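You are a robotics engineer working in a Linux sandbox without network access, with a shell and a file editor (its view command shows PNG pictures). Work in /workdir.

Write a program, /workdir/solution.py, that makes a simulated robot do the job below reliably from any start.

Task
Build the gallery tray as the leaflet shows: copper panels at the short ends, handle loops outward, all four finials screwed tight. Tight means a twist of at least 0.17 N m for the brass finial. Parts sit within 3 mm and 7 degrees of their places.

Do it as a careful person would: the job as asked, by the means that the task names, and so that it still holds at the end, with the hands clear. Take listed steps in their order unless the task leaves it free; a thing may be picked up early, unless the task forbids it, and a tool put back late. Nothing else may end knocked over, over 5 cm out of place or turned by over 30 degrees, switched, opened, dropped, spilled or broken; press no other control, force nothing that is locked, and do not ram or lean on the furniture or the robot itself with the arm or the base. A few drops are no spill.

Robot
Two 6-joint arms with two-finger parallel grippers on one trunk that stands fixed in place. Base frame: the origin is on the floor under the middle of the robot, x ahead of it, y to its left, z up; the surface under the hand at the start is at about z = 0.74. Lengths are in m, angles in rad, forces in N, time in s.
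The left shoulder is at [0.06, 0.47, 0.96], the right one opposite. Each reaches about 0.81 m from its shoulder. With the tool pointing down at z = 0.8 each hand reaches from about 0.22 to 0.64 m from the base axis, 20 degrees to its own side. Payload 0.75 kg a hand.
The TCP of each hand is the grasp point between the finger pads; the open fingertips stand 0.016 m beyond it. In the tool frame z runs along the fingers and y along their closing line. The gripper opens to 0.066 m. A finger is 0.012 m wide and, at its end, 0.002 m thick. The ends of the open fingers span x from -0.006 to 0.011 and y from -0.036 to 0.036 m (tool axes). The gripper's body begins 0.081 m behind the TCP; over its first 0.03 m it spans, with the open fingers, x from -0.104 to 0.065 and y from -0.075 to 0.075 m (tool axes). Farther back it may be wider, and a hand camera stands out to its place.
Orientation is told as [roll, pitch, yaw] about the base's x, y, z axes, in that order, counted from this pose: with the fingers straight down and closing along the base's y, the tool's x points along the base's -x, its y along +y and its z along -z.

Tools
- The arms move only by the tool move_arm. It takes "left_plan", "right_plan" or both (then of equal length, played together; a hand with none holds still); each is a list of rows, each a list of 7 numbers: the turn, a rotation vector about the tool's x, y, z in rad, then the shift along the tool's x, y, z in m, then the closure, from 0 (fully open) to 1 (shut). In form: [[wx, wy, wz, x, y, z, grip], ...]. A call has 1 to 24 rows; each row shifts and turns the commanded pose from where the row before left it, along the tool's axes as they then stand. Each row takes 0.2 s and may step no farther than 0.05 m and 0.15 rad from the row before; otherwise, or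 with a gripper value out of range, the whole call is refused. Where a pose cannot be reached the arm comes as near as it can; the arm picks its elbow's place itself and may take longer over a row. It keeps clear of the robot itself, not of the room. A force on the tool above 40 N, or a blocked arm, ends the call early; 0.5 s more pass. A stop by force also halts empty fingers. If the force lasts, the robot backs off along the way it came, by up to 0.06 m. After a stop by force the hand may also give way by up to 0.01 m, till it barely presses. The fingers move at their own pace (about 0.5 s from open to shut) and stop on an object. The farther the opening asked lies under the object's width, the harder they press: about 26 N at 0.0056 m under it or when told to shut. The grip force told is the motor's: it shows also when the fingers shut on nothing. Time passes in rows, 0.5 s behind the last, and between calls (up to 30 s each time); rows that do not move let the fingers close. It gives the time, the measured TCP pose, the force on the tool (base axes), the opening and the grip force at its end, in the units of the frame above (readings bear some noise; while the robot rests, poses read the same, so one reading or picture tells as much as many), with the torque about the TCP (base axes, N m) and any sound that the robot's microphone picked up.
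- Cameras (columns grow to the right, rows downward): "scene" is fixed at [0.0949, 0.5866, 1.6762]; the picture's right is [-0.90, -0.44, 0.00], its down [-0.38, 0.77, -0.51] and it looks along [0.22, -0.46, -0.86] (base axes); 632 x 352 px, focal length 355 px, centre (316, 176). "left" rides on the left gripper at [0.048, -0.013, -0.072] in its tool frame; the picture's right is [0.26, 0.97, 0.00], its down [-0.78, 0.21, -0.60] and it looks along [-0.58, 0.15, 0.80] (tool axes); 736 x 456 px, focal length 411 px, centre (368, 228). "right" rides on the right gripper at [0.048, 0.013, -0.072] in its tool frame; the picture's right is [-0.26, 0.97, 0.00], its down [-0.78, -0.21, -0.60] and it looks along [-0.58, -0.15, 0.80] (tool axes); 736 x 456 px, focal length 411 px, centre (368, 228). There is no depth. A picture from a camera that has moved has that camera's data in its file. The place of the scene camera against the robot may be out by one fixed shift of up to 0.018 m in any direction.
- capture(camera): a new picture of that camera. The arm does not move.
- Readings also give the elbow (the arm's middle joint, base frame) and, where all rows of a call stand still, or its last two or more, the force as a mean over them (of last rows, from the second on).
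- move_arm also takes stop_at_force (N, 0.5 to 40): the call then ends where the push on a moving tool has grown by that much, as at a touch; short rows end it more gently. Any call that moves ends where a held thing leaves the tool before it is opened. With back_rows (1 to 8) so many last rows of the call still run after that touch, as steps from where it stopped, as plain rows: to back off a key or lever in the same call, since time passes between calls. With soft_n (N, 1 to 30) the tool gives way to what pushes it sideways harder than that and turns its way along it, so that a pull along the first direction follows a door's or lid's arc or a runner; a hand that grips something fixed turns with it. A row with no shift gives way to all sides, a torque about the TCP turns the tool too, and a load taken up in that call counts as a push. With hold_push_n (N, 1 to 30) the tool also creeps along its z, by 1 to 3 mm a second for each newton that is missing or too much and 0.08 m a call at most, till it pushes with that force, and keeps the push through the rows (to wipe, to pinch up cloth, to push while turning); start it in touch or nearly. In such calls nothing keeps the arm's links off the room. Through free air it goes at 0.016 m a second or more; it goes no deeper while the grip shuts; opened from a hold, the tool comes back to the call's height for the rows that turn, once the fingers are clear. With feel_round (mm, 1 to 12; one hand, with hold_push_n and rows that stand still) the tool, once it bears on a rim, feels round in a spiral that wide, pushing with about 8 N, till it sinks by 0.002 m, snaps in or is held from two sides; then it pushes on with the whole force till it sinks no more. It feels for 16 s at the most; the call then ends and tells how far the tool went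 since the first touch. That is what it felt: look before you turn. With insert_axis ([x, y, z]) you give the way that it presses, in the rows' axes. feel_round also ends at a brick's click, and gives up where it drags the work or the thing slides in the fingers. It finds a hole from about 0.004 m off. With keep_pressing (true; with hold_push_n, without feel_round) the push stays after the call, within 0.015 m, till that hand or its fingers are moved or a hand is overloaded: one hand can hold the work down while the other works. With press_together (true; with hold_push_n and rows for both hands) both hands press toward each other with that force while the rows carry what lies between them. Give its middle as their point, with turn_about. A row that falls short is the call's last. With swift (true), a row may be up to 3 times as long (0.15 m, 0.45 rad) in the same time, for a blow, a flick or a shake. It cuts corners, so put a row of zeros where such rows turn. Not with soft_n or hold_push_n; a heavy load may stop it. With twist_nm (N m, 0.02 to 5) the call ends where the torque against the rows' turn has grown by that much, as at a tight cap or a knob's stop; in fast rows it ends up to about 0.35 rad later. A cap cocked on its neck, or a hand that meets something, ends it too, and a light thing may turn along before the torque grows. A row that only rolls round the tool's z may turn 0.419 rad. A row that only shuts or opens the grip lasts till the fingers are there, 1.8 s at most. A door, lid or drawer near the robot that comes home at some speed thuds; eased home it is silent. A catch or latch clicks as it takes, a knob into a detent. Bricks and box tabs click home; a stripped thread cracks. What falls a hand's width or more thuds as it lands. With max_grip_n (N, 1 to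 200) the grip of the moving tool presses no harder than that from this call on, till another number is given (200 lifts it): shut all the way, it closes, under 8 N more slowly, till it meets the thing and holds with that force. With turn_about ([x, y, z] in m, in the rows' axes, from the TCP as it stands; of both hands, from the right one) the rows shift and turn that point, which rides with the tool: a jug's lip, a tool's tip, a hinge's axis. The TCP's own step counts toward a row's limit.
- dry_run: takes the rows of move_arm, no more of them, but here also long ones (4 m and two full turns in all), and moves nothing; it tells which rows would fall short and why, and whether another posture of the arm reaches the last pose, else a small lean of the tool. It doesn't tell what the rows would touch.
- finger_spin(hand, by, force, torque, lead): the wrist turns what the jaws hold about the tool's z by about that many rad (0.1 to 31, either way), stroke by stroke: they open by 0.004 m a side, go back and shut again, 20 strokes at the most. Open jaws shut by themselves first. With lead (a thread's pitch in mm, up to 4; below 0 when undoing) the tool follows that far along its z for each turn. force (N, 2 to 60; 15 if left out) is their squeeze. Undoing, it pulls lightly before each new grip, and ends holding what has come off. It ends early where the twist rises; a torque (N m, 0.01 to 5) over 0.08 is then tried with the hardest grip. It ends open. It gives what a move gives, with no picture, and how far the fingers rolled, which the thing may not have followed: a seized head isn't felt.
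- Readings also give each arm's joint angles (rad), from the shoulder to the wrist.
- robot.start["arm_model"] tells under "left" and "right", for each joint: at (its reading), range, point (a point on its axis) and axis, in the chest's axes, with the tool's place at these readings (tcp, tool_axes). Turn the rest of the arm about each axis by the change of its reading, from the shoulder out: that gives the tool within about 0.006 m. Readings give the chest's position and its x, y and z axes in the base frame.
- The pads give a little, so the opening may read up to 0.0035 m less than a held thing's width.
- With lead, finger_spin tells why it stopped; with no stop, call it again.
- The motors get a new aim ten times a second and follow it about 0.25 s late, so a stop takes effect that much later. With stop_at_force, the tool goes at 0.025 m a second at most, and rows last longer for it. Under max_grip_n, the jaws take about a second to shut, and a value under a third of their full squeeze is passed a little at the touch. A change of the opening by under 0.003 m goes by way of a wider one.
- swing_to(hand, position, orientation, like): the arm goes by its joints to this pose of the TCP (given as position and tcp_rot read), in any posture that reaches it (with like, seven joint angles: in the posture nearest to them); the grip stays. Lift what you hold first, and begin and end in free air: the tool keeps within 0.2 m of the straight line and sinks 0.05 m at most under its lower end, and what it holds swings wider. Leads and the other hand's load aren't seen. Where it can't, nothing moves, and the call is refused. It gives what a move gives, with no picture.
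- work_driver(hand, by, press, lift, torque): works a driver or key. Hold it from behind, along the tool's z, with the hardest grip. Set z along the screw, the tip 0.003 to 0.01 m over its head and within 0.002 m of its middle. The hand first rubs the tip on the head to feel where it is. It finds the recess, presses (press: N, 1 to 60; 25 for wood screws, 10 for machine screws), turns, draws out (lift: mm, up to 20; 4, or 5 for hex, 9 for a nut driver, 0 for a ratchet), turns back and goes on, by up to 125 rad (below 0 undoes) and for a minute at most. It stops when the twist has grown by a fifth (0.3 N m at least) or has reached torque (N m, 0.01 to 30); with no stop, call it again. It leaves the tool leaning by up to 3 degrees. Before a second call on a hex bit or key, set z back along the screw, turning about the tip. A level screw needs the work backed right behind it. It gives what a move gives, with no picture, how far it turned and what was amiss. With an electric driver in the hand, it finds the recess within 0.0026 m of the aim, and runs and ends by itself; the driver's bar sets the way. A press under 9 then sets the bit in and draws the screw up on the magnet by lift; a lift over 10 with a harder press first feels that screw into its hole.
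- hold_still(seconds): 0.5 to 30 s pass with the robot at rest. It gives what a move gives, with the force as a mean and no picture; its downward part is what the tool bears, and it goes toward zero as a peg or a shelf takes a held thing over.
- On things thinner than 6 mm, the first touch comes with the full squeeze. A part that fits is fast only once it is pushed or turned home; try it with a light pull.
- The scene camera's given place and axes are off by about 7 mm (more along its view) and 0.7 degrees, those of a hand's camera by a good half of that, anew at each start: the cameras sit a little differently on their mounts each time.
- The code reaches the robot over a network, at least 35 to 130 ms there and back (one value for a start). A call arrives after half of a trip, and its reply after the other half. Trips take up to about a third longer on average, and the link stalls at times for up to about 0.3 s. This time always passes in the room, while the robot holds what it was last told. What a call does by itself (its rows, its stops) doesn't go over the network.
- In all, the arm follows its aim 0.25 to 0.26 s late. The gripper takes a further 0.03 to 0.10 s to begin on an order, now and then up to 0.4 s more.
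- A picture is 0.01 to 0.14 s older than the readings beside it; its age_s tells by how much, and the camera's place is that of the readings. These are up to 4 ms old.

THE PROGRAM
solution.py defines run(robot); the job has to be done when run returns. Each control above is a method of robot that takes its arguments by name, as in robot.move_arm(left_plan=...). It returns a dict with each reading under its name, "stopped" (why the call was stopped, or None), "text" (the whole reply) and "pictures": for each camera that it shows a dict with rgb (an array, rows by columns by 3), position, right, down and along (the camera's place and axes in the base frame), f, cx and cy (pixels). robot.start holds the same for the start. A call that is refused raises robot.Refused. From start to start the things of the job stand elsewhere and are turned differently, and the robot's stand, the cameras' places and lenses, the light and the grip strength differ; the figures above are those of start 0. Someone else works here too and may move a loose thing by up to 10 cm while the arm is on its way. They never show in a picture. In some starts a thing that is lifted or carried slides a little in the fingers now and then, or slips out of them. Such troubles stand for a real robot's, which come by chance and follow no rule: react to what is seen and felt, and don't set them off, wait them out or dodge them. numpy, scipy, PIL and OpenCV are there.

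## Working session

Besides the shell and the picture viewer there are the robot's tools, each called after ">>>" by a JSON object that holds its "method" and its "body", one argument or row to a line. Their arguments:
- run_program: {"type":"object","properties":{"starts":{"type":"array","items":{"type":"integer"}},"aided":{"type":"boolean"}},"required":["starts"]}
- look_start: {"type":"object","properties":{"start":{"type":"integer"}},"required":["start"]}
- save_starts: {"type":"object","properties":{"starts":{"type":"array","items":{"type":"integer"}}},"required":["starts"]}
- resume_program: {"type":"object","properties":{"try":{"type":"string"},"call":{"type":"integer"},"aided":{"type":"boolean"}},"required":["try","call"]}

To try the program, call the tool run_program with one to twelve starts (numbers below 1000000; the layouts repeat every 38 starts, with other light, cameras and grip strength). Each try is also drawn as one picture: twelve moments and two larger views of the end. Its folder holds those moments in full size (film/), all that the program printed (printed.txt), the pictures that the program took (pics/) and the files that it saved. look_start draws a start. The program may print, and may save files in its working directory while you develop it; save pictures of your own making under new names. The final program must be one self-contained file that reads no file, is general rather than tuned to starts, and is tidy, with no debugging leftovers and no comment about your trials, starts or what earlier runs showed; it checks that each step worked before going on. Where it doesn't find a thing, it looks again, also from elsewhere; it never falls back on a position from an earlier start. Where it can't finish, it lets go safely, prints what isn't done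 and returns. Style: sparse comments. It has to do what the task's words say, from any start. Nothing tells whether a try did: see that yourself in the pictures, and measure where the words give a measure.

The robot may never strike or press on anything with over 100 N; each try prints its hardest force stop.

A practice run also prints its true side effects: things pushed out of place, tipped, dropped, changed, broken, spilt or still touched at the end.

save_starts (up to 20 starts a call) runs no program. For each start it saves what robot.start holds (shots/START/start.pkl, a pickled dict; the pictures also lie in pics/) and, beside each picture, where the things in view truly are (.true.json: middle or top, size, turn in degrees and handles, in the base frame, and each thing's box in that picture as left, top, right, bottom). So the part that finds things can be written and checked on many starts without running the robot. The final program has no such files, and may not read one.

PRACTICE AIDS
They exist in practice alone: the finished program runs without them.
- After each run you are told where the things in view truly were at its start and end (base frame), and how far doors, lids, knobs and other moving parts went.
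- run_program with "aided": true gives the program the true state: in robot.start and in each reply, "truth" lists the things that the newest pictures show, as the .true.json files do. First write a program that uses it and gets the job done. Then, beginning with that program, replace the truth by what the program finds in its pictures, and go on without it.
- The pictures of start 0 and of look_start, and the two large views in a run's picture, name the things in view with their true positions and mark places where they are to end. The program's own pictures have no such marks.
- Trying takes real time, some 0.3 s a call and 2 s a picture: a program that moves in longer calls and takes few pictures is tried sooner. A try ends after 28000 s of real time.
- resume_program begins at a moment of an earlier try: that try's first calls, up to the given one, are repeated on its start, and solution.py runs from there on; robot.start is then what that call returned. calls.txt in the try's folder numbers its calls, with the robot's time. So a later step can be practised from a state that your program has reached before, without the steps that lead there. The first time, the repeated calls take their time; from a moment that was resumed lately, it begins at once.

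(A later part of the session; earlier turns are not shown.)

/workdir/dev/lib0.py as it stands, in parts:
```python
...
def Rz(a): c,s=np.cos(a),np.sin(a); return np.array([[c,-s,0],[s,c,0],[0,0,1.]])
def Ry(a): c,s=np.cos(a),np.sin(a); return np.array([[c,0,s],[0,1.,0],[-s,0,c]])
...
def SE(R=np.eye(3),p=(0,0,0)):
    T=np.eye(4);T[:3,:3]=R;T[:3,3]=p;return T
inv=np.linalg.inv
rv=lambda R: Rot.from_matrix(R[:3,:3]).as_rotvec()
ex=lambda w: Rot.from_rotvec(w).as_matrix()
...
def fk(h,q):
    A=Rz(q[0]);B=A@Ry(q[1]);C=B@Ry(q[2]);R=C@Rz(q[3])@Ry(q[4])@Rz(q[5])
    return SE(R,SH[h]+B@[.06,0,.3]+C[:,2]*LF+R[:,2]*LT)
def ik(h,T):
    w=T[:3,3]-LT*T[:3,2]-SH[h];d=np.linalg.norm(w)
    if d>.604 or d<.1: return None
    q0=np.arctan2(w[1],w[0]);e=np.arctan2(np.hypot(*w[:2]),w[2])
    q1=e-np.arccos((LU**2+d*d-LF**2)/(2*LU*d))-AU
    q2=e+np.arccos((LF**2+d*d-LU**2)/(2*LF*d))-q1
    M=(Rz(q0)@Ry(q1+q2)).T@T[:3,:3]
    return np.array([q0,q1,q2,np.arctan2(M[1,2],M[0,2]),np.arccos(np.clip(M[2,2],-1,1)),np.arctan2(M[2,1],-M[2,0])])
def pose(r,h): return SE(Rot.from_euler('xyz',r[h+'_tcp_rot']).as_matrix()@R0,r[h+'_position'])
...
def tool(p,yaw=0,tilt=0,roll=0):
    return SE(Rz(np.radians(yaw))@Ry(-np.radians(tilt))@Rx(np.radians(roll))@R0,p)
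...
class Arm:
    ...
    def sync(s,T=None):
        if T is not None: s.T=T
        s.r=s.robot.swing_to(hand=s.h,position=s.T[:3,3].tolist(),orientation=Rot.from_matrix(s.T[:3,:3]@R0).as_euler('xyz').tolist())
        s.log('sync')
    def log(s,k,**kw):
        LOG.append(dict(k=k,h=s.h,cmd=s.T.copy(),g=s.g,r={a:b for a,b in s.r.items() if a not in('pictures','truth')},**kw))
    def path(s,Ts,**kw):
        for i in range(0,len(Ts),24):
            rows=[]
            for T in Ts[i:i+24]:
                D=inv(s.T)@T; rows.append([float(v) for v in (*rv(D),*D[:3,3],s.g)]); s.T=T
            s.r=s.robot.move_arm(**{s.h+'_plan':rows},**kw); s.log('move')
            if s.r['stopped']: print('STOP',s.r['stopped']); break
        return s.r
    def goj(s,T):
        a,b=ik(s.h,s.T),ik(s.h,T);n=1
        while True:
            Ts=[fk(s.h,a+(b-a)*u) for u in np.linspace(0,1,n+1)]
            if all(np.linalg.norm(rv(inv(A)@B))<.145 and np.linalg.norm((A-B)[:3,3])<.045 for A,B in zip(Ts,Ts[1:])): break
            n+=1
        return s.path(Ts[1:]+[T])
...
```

View /workdir/tmp/a.png

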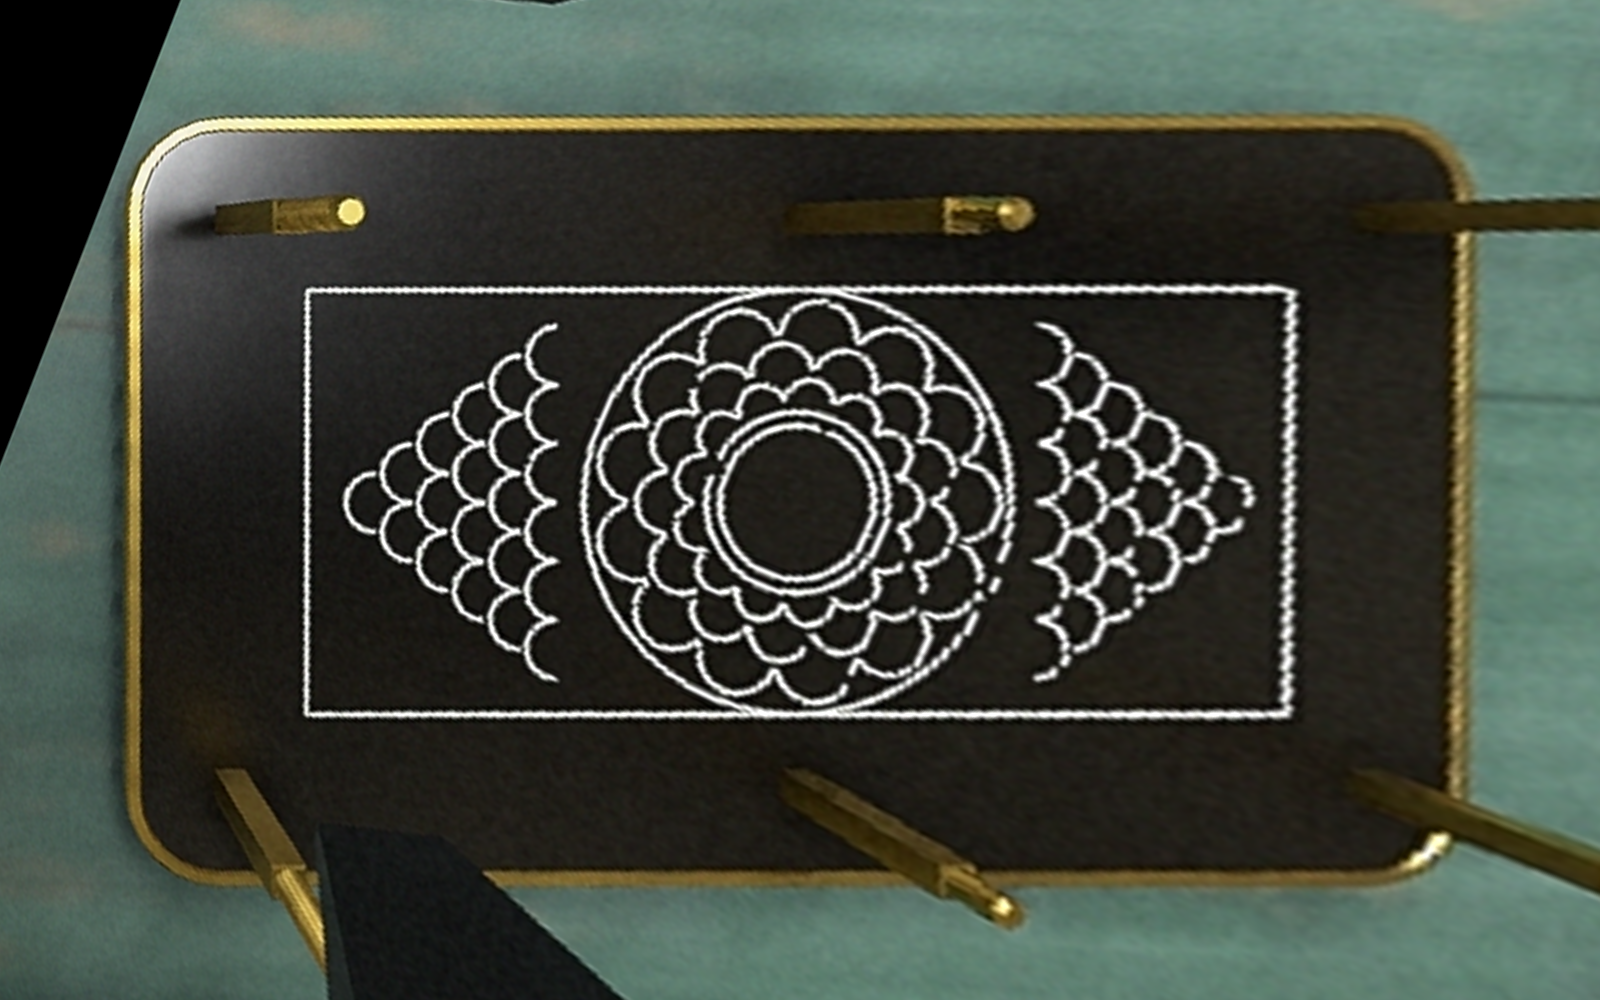

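```bash
cd /workdir; cat > dev/vis0.py <<'E'
import cv2,numpy as np
from lib0 import *
cv2.setNumThreads(1)
def seg(a,b,step=.003):
    a,b=np.array(a,float),np.array(b,float);L=np.linalg.norm(b-a);n=max(1,int(round(L/step)))
    return np.c_[a+(b-a)*((np.arange(n)+.5)/n)[:,None],np.tile((b-a)/L,(n,1))]
def arc(c,r,a0=0,a1=2*np.pi,step=.003):
    n=max(3,int(round(abs(a1-a0)*r/step)));a=a0+(a1-a0)*(np.arange(n)+.5)/n;z=0*a
    return np.c_[c[0]+r*np.cos(a),c[1]+r*np.sin(a),c[2]+z,-np.sin(a),np.cos(a),z]
def pattern(P=(.1078,.0466,.0475,.020,.017,.053,.008,.0065,.013)):
    a,b,r1,r2,r3,x0,dx,r,dy=P
    S=[seg((-a,s*b,0),(a,s*b,0),a/36) for s in(1,-1)]+[seg((s*a,-b,0),(s*a,b,0),b/16) for s in(1,-1)]
    S+=[arc((0,0,0),q,step=q*2*np.pi/n) for q,n in((r1,90),(r2,36),(r3,30))]
    for s in(1,-1):
        for k in range(6):
            for j in range(6-k):
                m=0 if s>0 else np.pi
                S.append(arc((s*(x0+dx*k),(j-(5-k)/2)*dy,0),r,m-1.15,m+1.15,step=r*2.3/4))
    return np.vstack(S)
def outline(a=.147,b=.0845,r=.02,z=0):
    S=[seg((r-a,s*b,z),(a-r,s*b,z),.006) for s in(1,-1)]+[seg((s*a,r-b,z),(s*a,b-r,z),.006) for s in(1,-1)]
    S+=[arc((i*(a-r),j*(b-r),z),r,k*np.pi/2,(k+1)*np.pi/2,.006) for k,(i,j) in enumerate(((1,1),(-1,1),(-1,-1),(1,-1)))]
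    return np.vstack(S)
class Pic:
    def __init__(s,p):
        s.rgb=p['rgb'];s.f=p['f'];s.c=np.array([p['cx']-.5,p['cy']-.5])
        U,_,V=np.linalg.svd(np.c_[p['right'],p['down'],p['along']]);s.T=SE(U@V,p['position'])
        s.im=cv2.GaussianBlur(s.rgb.astype(np.float32),(0,0),.7)
    def proj(s,X): return X[...,:2]/np.maximum(X[...,2:],.01)*s.f+s.c
    def samp(s,im,uv):
        u=uv.astype(np.float32);return cv2.remap(im,u[...,0],u[...,1],cv2.INTER_LINEAR,borderMode=cv2.BORDER_REPLICATE)
def tf(T,X): return X@T[:3,:3].T+T[:3,3]
def match(pic,T,S,rad,ridge=True):
    X=tf(T,S[:,:3]);uv=pic.proj(X);t=pic.proj(X+1e-4*S[:,3:6]@T[:3,:3].T)-uv;t/=np.linalg.norm(t,axis=1)[:,None]+1e-12;n=t[:,::-1]*[1,-1]
    ins=(uv>4).all(1)&(uv<[731,451]).all(1)
    o=np.arange(-rad-3,rad+4);G=uv[:,None]+n[:,None]*o[:,None]
    P=sum(pic.samp(pic.im,G+k*t[:,None]) for k in(-1,0,1))/3
    if ridge:
        P=P.min(2);sc=P[:,2:-2]-.5*(P[:,:-4]+P[:,4:]);ok=(P[:,3:-3]-np.maximum(P[:,:-6],P[:,6:]))>12
    else:
        sc=np.linalg.norm(P[:,3:-1]-P[:,1:-3],axis=2);ok=sc[:,1:-1]>15
    pk=ok&(sc[:,1:-1]>=sc[:,:-2])&(sc[:,1:-1]>sc[:,2:])
    d=o[3:-3]+.5*(sc[:,2:]-sc[:,:-2])/np.maximum(2*sc[:,1:-1]-sc[:,2:]-sc[:,:-2],1e-6)
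    d=np.where(pk,d,1e3);d=d[np.arange(len(d)),np.abs(d).argmin(1)]
    return X,uv,n,d,ins
def fit(pic,T,sets,rads):
    for rad in rads:
        H=np.eye(6)*[100,100,100,1e3,1e3,1e3];g=np.zeros(6)
        for S,ridge in sets:
            X,uv,n,d,ins=match(pic,T,S,int(np.ceil(rad)),ridge)
            w=ins*np.clip(1-(d/rad)**2,0,1)**2
            a=np.c_[n,-(n*X[:,:2]).sum(1)/X[:,2]]*pic.f/X[:,2:];J=np.c_[np.cross(X,a),a]
            H+=J.T@(J*w[:,None]);g+=J.T@(w*d)
        x=np.linalg.solve(H,g);T=SE(ex(x[:3]),x[3:])@T
    return T,H
PAT=pattern();RECT=PAT[:208];OUT=outline()
def quality(pic,T,S=PAT):
    X,uv,n,d,ins=match(pic,T,S,2);m=ins&(np.abs(d)<.7);return m.sum(),ins.sum()
def draw(pic,T,S,im=None,col=(0,0,255),sc=1):
    if im is None: im=cv2.resize(pic.rgb[:,:,::-1],None,fx=sc,fy=sc,interpolation=cv2.INTER_CUBIC)
    for u in (pic.proj(tf(T,S[:,:3]))+.5)*sc-.5:
        if np.abs(u).max()<1e4: cv2.circle(im,(int(u[0]*16),int(u[1]*16)),12,col,-1,cv2.LINE_AA,4)
    return im
E
cat > dev/cal1.py <<'E'
from vis0 import *
import sys
rng=np.random.default_rng(0)
for s in sys.argv[1:]:
    LOG=pickle.load(open(f'runs/{s}/log.pkl','rb'));out=[];E={}
    for i,e in enumerate(LOG):
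        if e['k']!='pic':continue
        t=e['truth'][0]
        if t['name']=='oblong tray': W=SE(Rz(np.radians(t['yaw'])),[*t['centre'][:2],.746])
        pic=Pic(e['pic']);T0=inv(pic.T)@W;best=(0,0,0)
        for k in range(150):
            sg=.05 if e['h'] not in E else min(.03,k*.01)
            T=SE(ex(rng.normal(size=3)*sg))@E.get(e['h'],np.eye(4))@T0
            T,_=fit(pic,T,[(RECT,1),(OUT,0)],(25,15,10,6,4));T,H=fit(pic,T,[(PAT,1)],(3,2,1.5,1.5))
            q=quality(pic,T)
            if q[0]>best[0]:best=(q[0],q[1],T,H)
            if best[0]>.62*best[1] and best[0]>150 or k>25 and e['h'] in E:break
        D=best[2]@inv(T0)
        if best[0]>.4*best[1]: E[e['h']]=D;out.append((i,best[2],best[3],W))
        if e['tag']=='cal' and s==sys.argv[1]:print(e['h'],i,k,best[:2],np.degrees(rv(D)).round(1),(D[:3,3]*1e3).round(1))
    pickle.dump(out,open(f'runs/{s}/fit.pkl','wb'));print(s,len(out))
E
export OMP_NUM_THREADS=1; time python3 dev/cal1.py 006_start3 006_start6 006_start9 006_start24
```

```text
left 4 0 (np.int64(252), np.int64(351)) [ 1.5 -0.4  1.5] [3.  1.2 1.9]
left 7 0 (np.int64(388), np.int64(464)) [ 1.3 -1.6  0.7] [ 7.4 -0.3  3.7]
left 10 0 (np.int64(212), np.int64(331)) [ 1.2 -0.2  1.5] [2.5 1.  2.1]
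left 13 0 (np.int64(335), np.int64(532)) [ 1.  -2.1  0.6] [ 3.4 -0.6  3.5]
left 16 0 (np.int64(350), np.int64(532)) [ 0.5 -1.7  0.6] [ 0.  -1.4  4.5]
left 19 0 (np.int64(415), np.int64(506)) [ 1.8 -1.   1.2] [6.  3.  5.8]
left 22 26 (np.int64(324), np.int64(532)) [-0.  -1.7  0.5] [ 1.5 -3.4  4.6]
left 25 0 (np.int64(436), np.int64(532)) [ 0.2 -1.4  0.4] [-0.2  2.4  5.1]
left 28 0 (np.int64(441), np.int64(528)) [-0.  -1.8  0.9] [-1.4  1.3  4.6]
left 31 0 (np.int64(427), np.int64(518)) [ 0.  -0.9  0.3] [0.7 3.5 5. ]
left 34 0 (np.int64(367), np.int64(532)) [-0.7 -0.7  1.2] [3.6 6.3 4.6]
left 37 0 (np.int64(444), np.int64(532)) [-0.  -1.3  0.4] [0.1 3.1 4.6]
left 40 0 (np.int64(394), np.int64(532)) [-0.7 -1.7  1.5] [4.2 3.9 5.4]
left 43 26 (np.int64(303), np.int64(520)) [-1.1 -1.5  0.7] [ 5.7 -0.5  5.7]
left 46 0 (np.int64(421), np.int64(532)) [-0.5 -1.1  0.6] [-0.2  4.8  4.7]
left 49 26 (np.int64(231), np.int64(532)) [-1.  -0.5  1.6] [ 2.6 -0.3  5.5]
left 52 26 (np.int64(310), np.int64(532)) [ 0.2 -0.6  1. ] [4.5 4.1 3.9]
left 55 26 (np.int64(281), np.int64(532)) [-0.4 -0.6  1.4] [3.8 2.  5.8]
left 58 0 (np.int64(357), np.int64(529)) [-1.  -1.4  1.5] [4.8 1.9 6.4]
left 61 26 (np.int64(317), np.int64(532)) [ 0.1 -0.4  0.7] [3.2 1.3 3.7]
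left 64 26 (np.int64(175), np.int64(532)) [-1.3 -0.8  1.6] [ 2.9 -1.6  5.7]
left 67 0 (np.int64(384), np.int64(532)) [-0.8 -1.1  1.6] [5.1 2.8 5.7]
right 122 149 (np.int64(275), np.int64(532)) [-0.3 -2.2  1.9] [ 0.4  2.4 -8.5]
right 125 0 (np.int64(421), np.int64(532)) [-1.2 -2.3  1.7] [ 2.3  1.6 -8.7]
right 128 26 (np.int64(289), np.int64(532)) [-0.4 -2.5  1.9] [ 2.5  1.5 -7.2]
right 131 26 (np.int64(289), np.int64(515)) [-1.2 -1.5  2.3] [-0.5 -0.8 -8. ]
right 134 0 (np.int64(416), np.int64(532)) [-1.1 -2.3  1.8] [ 2.1  1.5 -8.6]
right 137 0 (np.int64(421), np.int64(532)) [-1.3 -2.3  1.7] [ 2.8  1.5 -9.2]
right 140 0 (np.int64(314), np.int64(504)) [-0.9 -1.3  2.2] [ 0.9  0.3 -6.9]
right 143 0 (np.int64(436), np.int64(532)) [-0.9 -2.8  1.9] [ 2.5  2.3 -9.8]
right 146 0 (np.int64(379), np.int64(523)) [-0.4 -1.5  2.2] [ 0.7  2.8 -7.4]
right 149 0 (np.int64(437), np.int64(532)) [-1.  -2.4  2.1] [ 2.8  2.  -9.4]
right 152 0 (np.int64(343), np.int64(488)) [-0.9 -1.3  2.2] [ 1.6 -0.4 -7.5]
right 155 0 (np.int64(398), np.int64(532)) [-0.4 -1.5  2.5] [ 2.3 -2.7 -8.2]
right 158 26 (np.int64(250), np.int64(532)) [-0.7 -0.8  2.6] [ 0.1 -2.7 -9.2]
right 161 26 (np.int64(239), np.int64(529)) [-0.8 -0.9  2.7] [ 0.6 -2.6 -9.4]
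right 164 0 (np.int64(375), np.int64(510)) [-0.9 -1.2  2.3] [ 2.4 -1.4 -8.5]
right 167 0 (np.int64(446), np.int64(532)) [-0.2 -1.4  2.3] [ 4.  -2.5 -8. ]
right 170 0 (np.int64(340), np.int64(532)) [-0.4 -1.6  2.7] [ 2.8 -1.8 -9.8]
right 173 0 (np.int64(424), np.int64(532)) [-0.6 -1.3  2.5] [ 2.9 -4.1 -8.8]
right 176 0 (np.int64(334), np.int64(470)) [-0.3 -0.8  2.9] [-2.7 -2.1 -8.7]
right 179 0 (np.int64(364), np.int64(532)) [-0.3 -1.4  2.4] [ 3.2 -3.7 -8.2]
right 182 0 (np.int64(375), np.int64(532)) [ 0.  -2.1  2.2] [ 2.6 -2.  -9.2]
right 185 0 (np.int64(354), np.int64(532)) [-0.9 -1.6  2.6] [ 2.4 -3.1 -9. ]
006_start3 93
006_start6 91
006_start9 94
006_start24 94
real	0m20.359s
user	0m20.030s
sys	0m0.299s
```

```bash
cd /workdir; cat > dev/cal2.py <<'E'
from vis0 import *
np.set_printoptions(precision=5,suppress=True,linewidth=200)
for s in ['006_start3','006_start6','006_start9','006_start24']:
  LOG=pickle.load(open(f'runs/{s}/log.pkl','rb'));F=pickle.load(open(f'runs/{s}/fit.pkl','rb'))
  for h in('left','right'):
    V=[[Pic(LOG[i]['pic']),T] for i,T,H,W in F if LOG[i]['h']==h and LOG[i]['tag']=='cal']
    P=np.array((.1078,.0466,.0475,.020,.017,.053,.008,.0065,.013,410.9,0,367.5,227.5))
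    def pr(P,T):
        X=tf(T,pattern(P[:9])[:,:3]);x=X[:,:2]/X[:,2:];return x*(1+P[10]*(x**2).sum(1))[:,None]*P[9]+P[11:13]
    for it in range(5):
        A=np.diag([0,1e16]+[0]*11);b=np.zeros(13);rs=[]
        for v in V:
            pic=v[0];S=pattern(P[:9]);v[1],_=fit(pic,v[1],[(S,1)],(2,1.5));T=v[1]
            X,uv,n,d,ins=match(pic,T,S,2);w=ins*np.clip(1-(d/2)**2,0,1)**2;u0=pr(P,T);rs.append(d[w>0]);d=d+((uv-u0)*n).sum(1)
            a=np.c_[n,-(n*X[:,:2]).sum(1)/X[:,2]]*pic.f/X[:,2:];J=np.c_[np.cross(X,a),a]
            K=np.array([((pr(P+e*1e-7,T)-u0)*n).sum(1)/1e-7 for e in np.eye(13)]).T
            sw=np.sqrt(w);Q,_=np.linalg.qr(J*sw[:,None]);K=K*sw[:,None];K-=Q@(Q.T@K);A+=K.T@K;b+=K.T@(d*sw)
        P+=np.linalg.solve(A,b)
    print(s,h,P[:9]*1e3,P[9:].round(3),np.concatenate(rs).std().round(3))
E
export OMP_NUM_THREADS=1; time python3 dev/cal2.py
```

```text
006_start3 left [107.19599  46.6      46.64594  19.86126  16.76327  52.63703   7.93844   6.29898  12.89697] [411.062   0.002 367.341 227.242] 0.182
006_start3 right [107.18659  46.6      46.62512  19.82844  16.80646  52.61213   7.93953   6.326    12.89639] [410.998   0.002 367.618 227.482] 0.162
006_start6 left [107.15821  46.6      46.62293  19.83636  16.80049  52.60285   7.93647   6.33125  12.89838] [410.933   0.002 367.287 227.365] 0.137
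006_start6 right [107.19357  46.6      46.63355  19.85497  16.75836  52.60226   7.94131   6.31336  12.89684] [410.903   0.001 367.589 227.387] 0.155
006_start9 left [107.21876  46.6      46.66414  19.88472  16.71985  52.62873   7.94287   6.2929   12.89796] [410.781   0.002 367.37  226.826] 0.174
006_start9 right [107.20877  46.6      46.64954  19.87164  16.74528  52.61934   7.93965   6.3122   12.8953 ] [409.727   0.001 367.742 226.186] 0.146
006_start24 left [107.21042  46.6      46.64703  19.85499  16.76755  52.61869   7.94312   6.30995  12.89725] [411.017   0.001 367.484 227.221] 0.175
006_start24 right [107.19141  46.6      46.63111  19.84456  16.77735  52.60288   7.94215   6.31629  12.89916] [410.377   0.001 367.427 226.786] 0.159
real	0m20.826s
user	0m20.425s
sys	0m0.297s
```

```bash
cd /workdir; sed -i 's/P=(.1078,.0466,.0475,.020,.017,.053,.008,.0065,.013)/P=(.108,.047,.047,.020,.0169,.053,.008,.0064,.013)/' dev/vis0.py; export OMP_NUM_THREADS=1; python3 dev/cal1.py 006_start3 006_start6 006_start9 006_start24 | tail -1
cat > dev/cal3.py <<'E'
from vis0 import *
from scipy.optimize import least_squares
np.set_printoptions(precision=1,suppress=True,linewidth=200)
def grav(h,q):
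    A=Rz(q[0]);B=A@Ry(q[1]);C=B@Ry(q[2]);D=C@Rz(q[3]);R=D@Ry(q[4])@Rz(q[5])
    e=B@[.06,0,.3];w=e+C[:,2]*.3;c=w+R@[-.01,0,.09];g=np.array([0,0,-9.8])
    t=lambda ax,o,ms: sum(m*np.cross(p-o,g)@ax for m,p in ms)
    ms=[(.8,e*.65),(.75,e+C[:,2]*.18),(.75,c)]
    return np.array([0,t(A[:,1],0,ms),t(A[:,1],e,ms[1:]),t(C[:,2],w,ms[2:]),t(D[:,1],w,ms[2:]),t(R[:,2],w,ms[2:])])
import sys
for s in ['006_start3','006_start6','006_start9','006_start24']:
  LOG=pickle.load(open(f'runs/{s}/log.pkl','rb'));F=pickle.load(open(f'runs/{s}/fit.pkl','rb'))
  for h in('left','right'):
    V=[(LOG[i],T,H,W) for i,T,H,W in F if LOG[i]['h']==h and quality(Pic(LOG[i]['pic']),T)[0]>250]
    Q=np.array([ik(h,pose(e['r'],h)) for e,*_ in V]);QC=np.array([ik(h,e['cmd']) for e,*_ in V]);G=np.array([grav(h,q) for q in Q])
    M=inv(pose(V[0][0]['r'],h))@Pic(V[0][0]['pic']).T
    def dq(x):
        W=SE(p=x[:3])@V[0][3]@SE(Rz(x[3]));X=SE(ex(x[4:7]),x[7:10])@M
        return np.array([ik(h,W@inv(v[1])@inv(X)) for v in V])-Q
    def res(x): return np.r_[((dq(x)-x[10:16]-x[16:22]*G)/[1,1,1,4,4,4]).ravel()*1e3,x[:10]/[.0003,.0003,.002,.005,.007,.007,.007,.004,.004,.004],x[10:]/.1]
    r=least_squares(res,np.zeros(22),loss='soft_l1',x_scale=.01);x=r.x
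    print(s,h,'tray',x[:4]*1e3,'mount',x[4:10]*1e3,'off',x[10:16]*1e3,'k',x[16:]*1e3,'rms',(dq(x)-x[10:16]-x[16:22]*G).std(0)*1e3)
    if s=='006_start6' and h=='left':
        for v,d,g,q,qc in list(zip(V,dq(x),G,Q,QC))[:36]: print(v[0]['tag'],d*1e3,'G*10',g[1:]*10,'lag',((qc-q)*1e3).round())
E
python3 dev/cal3.py
```

```text
006_start24 94
006_start3 left tray [-0.2  2.4  4.6 -3.2] mount [ -6.4 -10.5  -0.1   3.3  -1.5  -7. ] off [ -2.6  -4.5   8.6  23.5   7.5 -30.7] k [-0.   0.2 -2.1  7.4  0.7 35.4] rms [0.5 0.8 1.4 0.8 1.5 1.4]
006_start3 right tray [ -0.3  -3.    4.  -15.8] mount [-2.9  0.9 -0.2 -4.2 -0.6  4.3] off [ -1.9  -4.4  11.8 -11.7  15.4 -32.1] k [ 0.   0.  -2.8 10.  -1.3 28.2] rms [0.5 0.9 1.1 1.  1.2 1.2]
006_start6 left tray [  0.4  -1.7   4.1 -23.7] mount [-5.   3.9 -0.2  1.7  1.9 -0.3] off [-49.4   7.6 -20.4  90.2 -51.9 -42.6] k [ -0.   -0.4   5.6   7.4  -2.7 -44.3] rms [0.4 0.9 1.5 0.8 1.6 1.1]
cal [-49.2   2.1   2.5  87.8 -54.5 -42.8] G*10 [81.7 34.8 -1.3 -0.3  0.1] lag [ -1. -11. -13.   4.   3.  -1.]
cal [-49.8   4.9  -1.3  88.5 -51.3 -45.6] G*10 [85.6 33.6 -2.7 -1.   0.1] lag [ -0. -11.  -7.   3.  -8.  -5.]
cal [-49.1   4.4  -1.6  89.4 -51.6 -42.4] G*10 [76.2 35.6 -0.4  1.  -0.1] lag [  1. -36.   2.  -6. -10.   7.]
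cal [-49.7   5.   -2.6  91.6 -50.1 -41.4] G*10 [82.6 35.3  1.1  0.1 -0. ] lag [ -2.  -6. -16.   0.   4.  -4.]
cal [-49.4   4.   -0.6  90.6 -52.4 -40.3] G*10 [80.3 34.5  1.4 -0.1 -0.1] lag [-3. -9. -9. -0. -0.  5.]
cal [-49.5   5.   -2.9  88.7 -49.8 -43.8] G*10 [75.1 34.2 -1.5 -0.5  0.2] lag [ -1. -29.  -5.   2.   6.  -2.]
cal [-49.7   3.7  -0.6  90.  -53.  -41.6] G*10 [73.5 34.7  0.9  1.1 -0.2] lag [ -1. -37.   5.  -4. -10.  -4.]
cal [-48.7   5.2  -3.4  88.8 -50.2 -41.7] G*10 [60.2 33.4  0.2  1.1  0. ] lag [  3. -29.   1.   1.  -6.   3.]
cal [-49.7   3.6   0.7  92.6 -52.7 -40.4] G*10 [87.7 34.   1.6 -0.7 -0.1] lag [  3.  -2. -24.  -5.   9.  -5.]
cal [-49.7   3.9   0.1  90.7 -53.6 -43.4] G*10 [79.  33.3  0.2 -0.7 -0.1] lag [ -2. -34.  -5.   4.  -2.   1.]
cal [-49.    5.2  -2.8  89.6 -51.1 -42.4] G*10 [58.  32.8 -0.7  1.1  0.1] lag [ -1. -25. -11.   7.  -1.  -7.]
cal [-49.9   4.2  -0.6  91.2 -53.2 -45.1] G*10 [77.2 32.5 -1.  -0.1  0.1] lag [ -2.  -7. -13.   2.   5.  -6.]
cal [-50.2   5.8  -5.4  91.1 -46.4 -43.7] G*10 [87.7 34.  -0.  -1.  -0.1] lag [  0.  -4. -23.   2.  10.   0.]
cal [-49.4   3.3  -1.6  91.9 -52.2 -40.6] G*10 [70.9 32.1  2.5 -0.6 -0.1] lag [ -1. -28.  -7.  -6.   2.   7.]
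cal [-48.7   5.5  -4.5  91.4 -49.6 -40. ] G*10 [56.8 29.1  2.6  0.  -0.1] lag [ -1. -27.  -3.  -4.  -1.  -2.]
cal [-48.9   4.1  -0.4  89.2 -53.5 -42.5] G*10 [79.7 34.2 -0.2  0.6  0.1] lag [ -1.  -7.   5.   4. -13.  -1.]
cal [-49.3   4.4  -2.1  90.1 -51.1 -43.4] G*10 [76.  34.9 -0.4  0.5  0. ] lag [  0. -32.  -4.   1.  -0.  -4.]
cal [-49.9   2.1   2.4  90.2 -54.7 -42.4] G*10 [77.2 36.1 -0.5  0.9  0. ] lag [  1. -19.  -5.  -1.   0.   6.]
cal [-49.9   4.8  -1.4  92.2 -52.7 -41.1] G*10 [82.  33.4  2.  -0.4  0.2] lag [-5. -7. -1. -2. -7. -0.]
step [-49.5   5.3  -3.1  90.9 -51.1 -42.8] G*10 [68.  32.2  0.3  1.  -0. ] lag [ -2. -27.  -3.  -2.  -5.  -2.]
step [-49.4   5.1  -2.8  90.5 -51.5 -42.9] G*10 [67.7 32.   0.3  1.  -0. ] lag [ -2. -32.  -1.  -2.  -5.  -2.]
step [-49.7   5.   -1.9  90.6 -52.5 -43.2] G*10 [67.1 32.   0.3  1.  -0. ] lag [  3. -31.  -0.  -2.  -8.   3.]
step [-49.7   3.2  -0.5  91.6 -53.1 -43.5] G*10 [66.7 31.8  0.3  1.  -0. ] lag [  2. -34.   3.  -2.  -8.   2.]
step [-50.1   4.5  -1.5  92.2 -53.3 -44.2] G*10 [66.1 31.8  0.3  1.  -0. ] lag [  3. -32.   1.  -2.  -9.   3.]
step [-49.2   4.6  -1.8  90.1 -52.8 -42.3] G*10 [65.6 31.7  0.3  1.  -0. ] lag [  3. -33.   4.  -5. -10.   4.]
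step [-49.    5.6  -3.4  89.7 -50.9 -41.8] G*10 [65.6 31.7  0.3  1.  -0. ] lag [ -1. -23. -12.  -4.  -2.   0.]
step [-49.5   5.2  -3.1  90.9 -51.7 -42.9] G*10 [65.8 32.   0.3  1.  -0. ] lag [ -2. -14. -16.  -2.   0.  -2.]
step [-48.9   5.2  -3.1  89.8 -50.9 -41.9] G*10 [66.1 32.3  0.3  1.1 -0. ] lag [ -2.  -4. -16.  -3.   2.  -2.]
step [-49.3   4.5  -1.6  89.4 -52.1 -41.8] G*10 [66.7 32.4  0.3  1.1 -0. ] lag [ -2.  -5. -15.  -2.   3.  -1.]
step [-49.2   5.9  -3.6  89.8 -50.9 -42.8] G*10 [66.7 32.4  0.3  1.1 -0. ] lag [ -0. -10. -17.  -2.   5.  -0.]
step [-49.3   5.3  -3.2  90.1 -51.1 -42.8] G*10 [66.8 32.5  0.3  1.1 -0. ] lag [ -0. -16. -15.  -2.   2.  -0.]
step [-49.9   5.1  -2.6  91.3 -51.8 -43.7] G*10 [66.9 32.6  0.3  1.  -0. ] lag [ -1. -22. -14.  -1.   4.  -2.]
step [-49.4   4.   -0.8  91.3 -53.1 -42.1] G*10 [66.9 32.6  0.3  1.  -0. ] lag [ -0. -28. -16.  -1.   1.  -0.]
step [-49.6   3.6   0.3  91.2 -55.  -43.1] G*10 [67.  32.6  0.3  1.  -0. ] lag [ -0. -22.  -9.  -1. -10.  -1.]
step [-48.7   4.   -0.7  90.1 -53.7 -42.4] G*10 [67.  32.7  0.3  1.1 -0. ] lag [  0. -16.  -4.  -2.  -9.   1.]
step [-49.4   6.1  -3.6  89.6 -50.7 -42.9] G*10 [66.9 32.7  0.3  1.1 -0. ] lag [-0. -8. -2. -3. -7.  1.]
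006_start6 right tray [ 0.1  0.3  4.2 -4.4] mount [ 2.2  1.  -0.3 -2.   3.8  2.1] off [ -7.1  -3.7  -0.   26.2  -5.7 -58.8] k [-0.  -0.7  0.9  5.8 -8.3  6.6] rms [0.8 1.5 1.9 1.6 1.9 2.4]
006_start9 left tray [-0.   0.   3.7  1.1] mount [-9.2  3.2  0.2  1.4  0.5 -2.6] off [  5.8  -0.8  -2.2 -18.6   6.1  42.1] k [-0.  -0.3  0.4  7.   0.5 -6.2] rms [0.7 0.8 1.1 1.2 1.1 1.8]
006_start9 right tray [0.3 2.3 5.2 7.7] mount [ 6.3 -3.9  0.2 -4.3  1.1  5.5] off [  1.7  -6.2   1.2  16.5 -15.7  51.6] k [ 0.  -0.2  0.1  5.3  5.3 -9.2] rms [0.7 1.1 1.3 1.1 1.3 1.4]
006_start24 left tray [ 0.1 -0.1  3.2 -3. ] mount [-0.9 -1.1  0.3  4.2  1.  -9.3] off [ 10.   -0.5   8.9 -17.5   9.6  99.2] k [ 0.   0.  -2.  -1.5  3.1 -6.6] rms [0.5 0.7 1.2 0.7 1.2 1. ]
006_start24 right tray [-0.3 -1.9  3.3 -3. ] mount [ 5.4 -0.3  0.2 -9.4 -1.2  2.8] off [ 28.4   6.1  -4.6 -75.4  -0.1  56.3] k [ 0.  -0.   0.2  4.7 -6.4 21.2] rms [0.4 0.6 1.  0.8 1.1 1.1]
```

```bash
cd /workdir; cat > dev/e4.py <<'E'
def run(robot):
    L=Arm(robot,'left');R=Arm(robot,'right')
    L.sync(tool([.33,.42,.95]));R.sync(tool([.33,-.42,.95]))
    rng=np.random.default_rng(0);out=[]
    mode={362:0,373:1,364:2,371:3}[int(round(robot.start['truth'][0]['centre'][0]*1000))]
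    A=L
    def P(qs,tag):
        A.path([fk(A.h,q) for q in qs]);out.append((tag,np.array(qs),ik(A.h,pose(A.r,A.h))))
    for ip,(p,tl) in enumerate((([.36,.13,.87],0),([.45,.04,.87],0))):
        A.goj(tool(p,-90,tl))
        if mode<2:
            for B,k in (((.03,1),(.03,3),(.03,8)) if mode==0 else ((.02,1),(.045,2),(.03,-1))):
                for i in range(10):
                    q=ik(A.h,tool(p+rng.uniform(-.002,.002,3),-90,tl));b=B*np.array([.5,-1.3,1,1,1,1])
                    if k>0: P([q+b]*2+[q+b*(1-j/k) for j in range(1,k+1)],(ip,B,k))
                    else: P([q+b*.8*(-1)**j*(1-j/16) for j in range(17)],(ip,B,k))
        elif mode==2:
            for D,k in ((.016,2),(.016,4),(.016,12)):
                for i in range(8):
                    c=p+rng.uniform(-.002,.002,3);Q=lambda z:ik(A.h,tool(c+[0,0,z],-90,tl))
                    P([Q(D+.016)]*3+[Q(D*(1-j/k)) for j in range(k+1)],(ip,D,k))
                    P([Q(-.004)],(ip,D,k,'more'))
        else:
            q=ik(A.h,tool(p,-90,tl))
            for s in (1,-1):
                for i in range(24):
                    q=q+s*np.array([.001,.002,.002,.002,.002,.002]);P([q],(ip,'creep'))
    pickle.dump(out,open('out.pkl','wb'))
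E
cat dev/lib0.py dev/e4.py > solution.py
cat > dev/lag.py <<'E'
from lib0 import *
exec(open('dev/cal3.py').read().split('import sys')[0])
for s in ['006_start3','006_start6','006_start9','006_start24']:
  LOG=pickle.load(open(f'runs/{s}/log.pkl','rb'))
  for h in('left','right'):
    E=[e for e in LOG if e['h']==h and e['k']=='still']
    Q=np.array([ik(h,pose(e['r'],h)) for e in E]);C=np.array([ik(h,e['cmd']) for e in E]);G=np.array([grav(h,q) for q in Q])
    D=np.diff(Q,axis=0);lag=(C-Q)[1:]*1e3;G=G[1:];o=''
    for j in range(6):
        m=np.abs(D[:,j])>.03;A=np.c_[G[m,j]*(j<5),np.sign(D[m,j])];x=np.linalg.lstsq(A,lag[m,j])[0];o+=f' | {x[0]:.2f} {x[1]:.1f} ({(A@x-lag[m,j]).std():.1f})'
    print(s,h,o)
E
python3 dev/lag.py
```

```text
006_start3 left  | 0.00 0.5 (2.6) | -2.52 14.9 (3.6) | -2.28 8.4 (7.0) | -12.21 3.2 (3.2) | -2.36 3.0 (5.4) | 0.00 2.7 (3.7)
006_start3 right  | 0.00 1.0 (3.1) | -2.42 15.0 (5.2) | -3.14 6.4 (8.1) | -17.16 2.5 (3.2) | -7.48 3.2 (5.2) | 0.00 2.9 (5.5)
006_start6 left  | 0.00 0.1 (1.7) | -2.47 13.4 (2.8) | -2.21 5.5 (5.4) | -8.17 2.4 (2.4) | -36.82 3.5 (4.1) | 0.00 3.0 (2.8)
006_start6 right  | 0.00 0.7 (1.9) | -2.36 12.2 (4.5) | -2.64 5.3 (6.5) | -6.18 3.9 (1.6) | -12.06 2.3 (4.2) | 0.00 3.3 (3.4)
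006_start9 left  | 0.00 0.8 (2.5) | -2.34 13.0 (5.0) | -3.19 7.7 (5.7) | -15.19 2.3 (2.0) | 4.22 3.1 (3.1) | 0.00 2.0 (3.7)
006_start9 right  | 0.00 1.5 (2.1) | -2.87 13.4 (4.9) | -1.05 8.0 (7.5) | -11.51 2.6 (2.1) | -27.14 3.6 (3.3) | 0.00 5.2 (4.0)
006_start24 left  | 0.00 0.3 (1.7) | -2.48 13.4 (2.6) | -2.61 6.1 (4.9) | -8.55 3.0 (1.7) | 13.27 3.8 (4.0) | 0.00 2.5 (2.7)
006_start24 right  | 0.00 0.7 (1.8) | -2.50 14.5 (2.0) | -2.67 6.7 (2.8) | -10.67 3.0 (1.9) | 4.76 3.6 (2.8) | 0.00 3.8 (2.8)
```

>>> {"method": "run_program", "body": {
  "starts": [3,6,9,24],
  "aided": true
}}

```text
start 3: the program ran to its end; ended at 119 s after 64 calls; force stops 0; side effects: none; picture: runs/007_start3/film.png
truly, at the start (base frame, m): oblong tray middle [0.362, 0.023, 0.777], turned -96.0 degrees; grooved post middle [0.389, 0.212, 0.76], turned 123.0 degrees; grooved post middle [0.455, 0.236, 0.76], turned -144.0 degrees; grooved post middle [0.334, 0.344, 0.76], turned -171.0 degrees; grooved post middle [0.462, 0.558, 0.76], turned -79.0 degrees; grooved post middle [0.335, 0.46, 0.76], turned 116.0 degrees; brass panel middle [0.491, 0.467, 0.772], turned -16.0 degrees; brass panel middle [0.472, 0.398, 0.772], turned -16.0 degrees; brass panel middle [0.462, 0.363, 0.772], turned -16.0 degrees; brass panel middle [0.443, 0.294, 0.772], turned -16.0 degrees; copper panel middle [0.481, 0.432, 0.772], turned -16.0 degrees; copper panel middle [0.452, 0.328, 0.772], turned -16.0 degrees; wooden rail middle [0.207, 0.053, 0.744], turned -89.0 degrees; wooden rail middle [0.509, -0.078, 0.744], turned 94.0 degrees; loop handle middle [0.257, -0.184, 0.752], turned -87.0 degrees; loop handle middle [0.348, -0.347, 0.752], turned 172.0 degrees
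truly, at the end (base frame, m): oblong tray middle [0.362, 0.023, 0.777], turned -96.0 degrees; grooved post middle [0.389, 0.212, 0.76], turned 123.0 degrees; grooved post middle [0.455, 0.236, 0.76], turned -144.0 degrees; grooved post middle [0.334, 0.344, 0.76], turned -171.0 degrees; grooved post middle [0.462, 0.558, 0.76], turned -79.0 degrees; grooved post middle [0.335, 0.46, 0.76], turned 116.0 degrees; brass panel middle [0.491, 0.467, 0.772], turned -16.0 degrees; brass panel middle [0.472, 0.398, 0.772], turned -16.0 degrees; brass panel middle [0.462, 0.363, 0.772], turned -16.0 degrees; brass panel middle [0.443, 0.294, 0.772], turned -16.0 degrees; copper panel middle [0.481, 0.432, 0.772], turned -16.0 degrees; copper panel middle [0.452, 0.328, 0.772], turned -16.0 degrees; wooden rail middle [0.509, -0.078, 0.744], turned 94.0 degrees; loop handle middle [0.257, -0.184, 0.752], turned -87.0 degrees; loop handle middle [0.348, -0.347, 0.752], turned 172.0 degrees; brass finial middle [0.445, -0.27, 0.754], turned -135.0 degrees

start 6: the program ran to its end; ended at 144 s after 64 calls; force stops 0; side effects: none; picture: runs/007_start6/film.png
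truly, at the start (base frame, m): oblong tray middle [0.373, 0.003, 0.777], turned -90.0 degrees; grooved post middle [0.235, 0.47, 0.76], turned -168.0 degrees; grooved post middle [0.326, 0.474, 0.76], turned 47.0 degrees; grooved post middle [0.532, 0.29, 0.76], turned -63.0 degrees; grooved post middle [0.51, 0.188, 0.76], turned 120.0 degrees; grooved post middle [0.431, 0.515, 0.76], turned 87.0 degrees; grooved post middle [0.266, 0.202, 0.76], turned -128.0 degrees; brass panel middle [0.43, 0.42, 0.772], turned 2.0 degrees; brass panel middle [0.432, 0.348, 0.772], turned 2.0 degrees; brass panel middle [0.433, 0.312, 0.772], turned 2.0 degrees; brass panel middle [0.435, 0.24, 0.772], turned 2.0 degrees; copper panel middle [0.431, 0.384, 0.772], turned 2.0 degrees; copper panel middle [0.434, 0.276, 0.772], turned 2.0 degrees; wooden rail middle [0.21, 0.08, 0.744], turned -94.0 degrees; wooden rail middle [0.524, 0.02, 0.744], turned -76.0 degrees; loop handle middle [0.26, -0.247, 0.752], turned -148.0 degrees
truly, at the end (base frame, m): oblong tray middle [0.373, 0.003, 0.777], turned -90.0 degrees; grooved post middle [0.235, 0.47, 0.76], turned -168.0 degrees; grooved post middle [0.326, 0.474, 0.76], turned 47.0 degrees; grooved post middle [0.532, 0.29, 0.76], turned -63.0 degrees; grooved post middle [0.51, 0.188, 0.76], turned 120.0 degrees; grooved post middle [0.431, 0.515, 0.76], turned 87.0 degrees; grooved post middle [0.266, 0.202, 0.76], turned -128.0 degrees; brass panel middle [0.43, 0.42, 0.772], turned 2.0 degrees; brass panel middle [0.432, 0.348, 0.772], turned 2.0 degrees; brass panel middle [0.433, 0.312, 0.772], turned 2.0 degrees; brass panel middle [0.435, 0.24, 0.772], turned 2.0 degrees; copper panel middle [0.431, 0.384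, 0.772], turned 2.0 degrees; copper panel middle [0.434, 0.276, 0.772], turned 2.0 degrees; wooden rail middle [0.21, 0.08, 0.744], turned -94.0 degrees; wooden rail middle [0.524, 0.02, 0.744], turned -76.0 degrees; loop handle middle [0.42, -0.38, 0.752], turned -176.0 degrees

start 9: the program ran to its end; ended at 177 s after 100 calls; force stops 0; side effects: none; picture: runs/007_start9/film.png
truly, at the start (base frame, m): oblong tray middle [0.364, 0.019, 0.777], turned -94.0 degrees; grooved post middle [0.55, 0.119, 0.76], turned 158.0 degrees; grooved post middle [0.425, 0.225, 0.76], turned -50.0 degrees; grooved post middle [0.295, 0.203, 0.76], turned -1.0 degrees; grooved post middle [0.308, 0.541, 0.76], turned 103.0 degrees; grooved post middle [0.545, 0.262, 0.76], turned 71.0 degrees; grooved post middle [0.306, 0.312, 0.76], turned 88.0 degrees; brass panel middle [0.405, 0.467, 0.772], turned 9.0 degrees; brass panel middle [0.417, 0.396, 0.772], turned 9.0 degrees; brass panel middle [0.422, 0.361, 0.772], turned 9.0 degrees; brass panel middle [0.434, 0.29, 0.772], turned 9.0 degrees; copper panel middle [0.411, 0.432, 0.772], turned 9.0 degrees; copper panel middle [0.428, 0.325, 0.772], turned 9.0 degrees; wooden rail middle [0.208, 0.026, 0.744], turned -92.0 degrees; wooden rail middle [0.489, 0.029, 0.744], turned -89.0 degrees; loop handle middle [0.29, -0.191, 0.752], turned -99.0 degrees
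truly, at the end (base frame, m): oblong tray middle [0.364, 0.019, 0.777], turned -94.0 degrees; grooved post middle [0.55, 0.119, 0.76], turned 158.0 degrees; grooved post middle [0.425, 0.225, 0.76], turned -50.0 degrees; grooved post middle [0.295, 0.203, 0.76], turned -1.0 degrees; grooved post middle [0.308, 0.541, 0.76], turned 103.0 degrees; grooved post middle [0.545, 0.262, 0.76], turned 71.0 degrees; brass panel middle [0.405, 0.467, 0.772], turned 9.0 degrees; brass panel middle [0.417, 0.396, 0.772], turned 9.0 degrees; brass panel middle [0.422, 0.361, 0.772], turned 9.0 degrees; brass panel middle [0.434, 0.29, 0.772], turned 9.0 degrees; copper panel middle [0.411, 0.432, 0.772], turned 9.0 degrees; copper panel middle [0.428, 0.325, 0.772], turned 9.0 degrees; wooden rail middle [0.208, 0.026, 0.744], turned -92.0 degrees; wooden rail middle [0.489, 0.029, 0.744], turned -89.0 degrees; loop handle middle [0.29, -0.191, 0.752], turned -99.0 degrees; loop handle middle [0.243, -0.346, 0.752], turned -157.0 degrees

start 24: the program ran to its end; ended at 81 s after 100 calls; force stops 0; side effects: none; picture: runs/007_start24/film.png
truly, at the start (base frame, m): oblong tray middle [0.371, -0.022, 0.777], turned -93.0 degrees; grooved post middle [0.578, 0.043, 0.76], turned -16.0 degrees; grooved post middle [0.3, 0.276, 0.76], turned -108.0 degrees; grooved post middle [0.594, 0.413, 0.76], turned 23.0 degrees; grooved post middle [0.269, 0.203, 0.76], turned 124.0 degrees; grooved post middle [0.564, 0.185, 0.76], turned 90.0 degrees; grooved post middle [0.25, 0.449, 0.76], turned 179.0 degrees; brass panel middle [0.395, 0.378, 0.772], turned -1.0 degrees; brass panel middle [0.393, 0.306, 0.772], turned -1.0 degrees; brass panel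 middle [0.393, 0.27, 0.772], turned -1.0 degrees; brass panel middle [0.391, 0.198, 0.772], turned -1.0 degrees; copper panel middle [0.394, 0.342, 0.772], turned -1.0 degrees; copper panel middle [0.392, 0.234, 0.772], turned -1.0 degrees; wooden rail middle [0.229, -0.061, 0.744], turned -83.0 degrees; wooden rail middle [0.509, -0.018, 0.744], turned -94.0 degrees; loop handle middle [0.277, -0.262, 0.752], turned 85.0 degrees
truly, at the end (base frame, m): oblong tray middle [0.371, -0.022, 0.777], turned -93.0 degrees; grooved post middle [0.578, 0.043, 0.76], turned -16.0 degrees; grooved post middle [0.3, 0.276, 0.76], turned -108.0 degrees; grooved post middle [0.594, 0.413, 0.76], turned 23.0 degrees; grooved post middle [0.269, 0.203, 0.76], turned 124.0 degrees; grooved post middle [0.564, 0.185, 0.76], turned 90.0 degrees; grooved post middle [0.25, 0.449, 0.76], turned 179.0 degrees; brass panel middle [0.395, 0.378, 0.772], turned -1.0 degrees; brass panel middle [0.393, 0.306, 0.772], turned -1.0 degrees; brass panel middle [0.393, 0.27, 0.772], turned -1.0 degrees; brass panel middle [0.391, 0.198, 0.772], turned -1.0 degrees; copper panel middle [0.394, 0.342, 0.772], turned -1.0 degrees; copper panel middle [0.392, 0.234, 0.772], turned -1.0 degrees; wooden rail middle [0.229, -0.061, 0.744], turned -83.0 degrees; wooden rail middle [0.509, -0.018, 0.744], turned -94.0 degrees; loop handle middle [0.277, -0.262, 0.752], turned 85.0 degrees
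```

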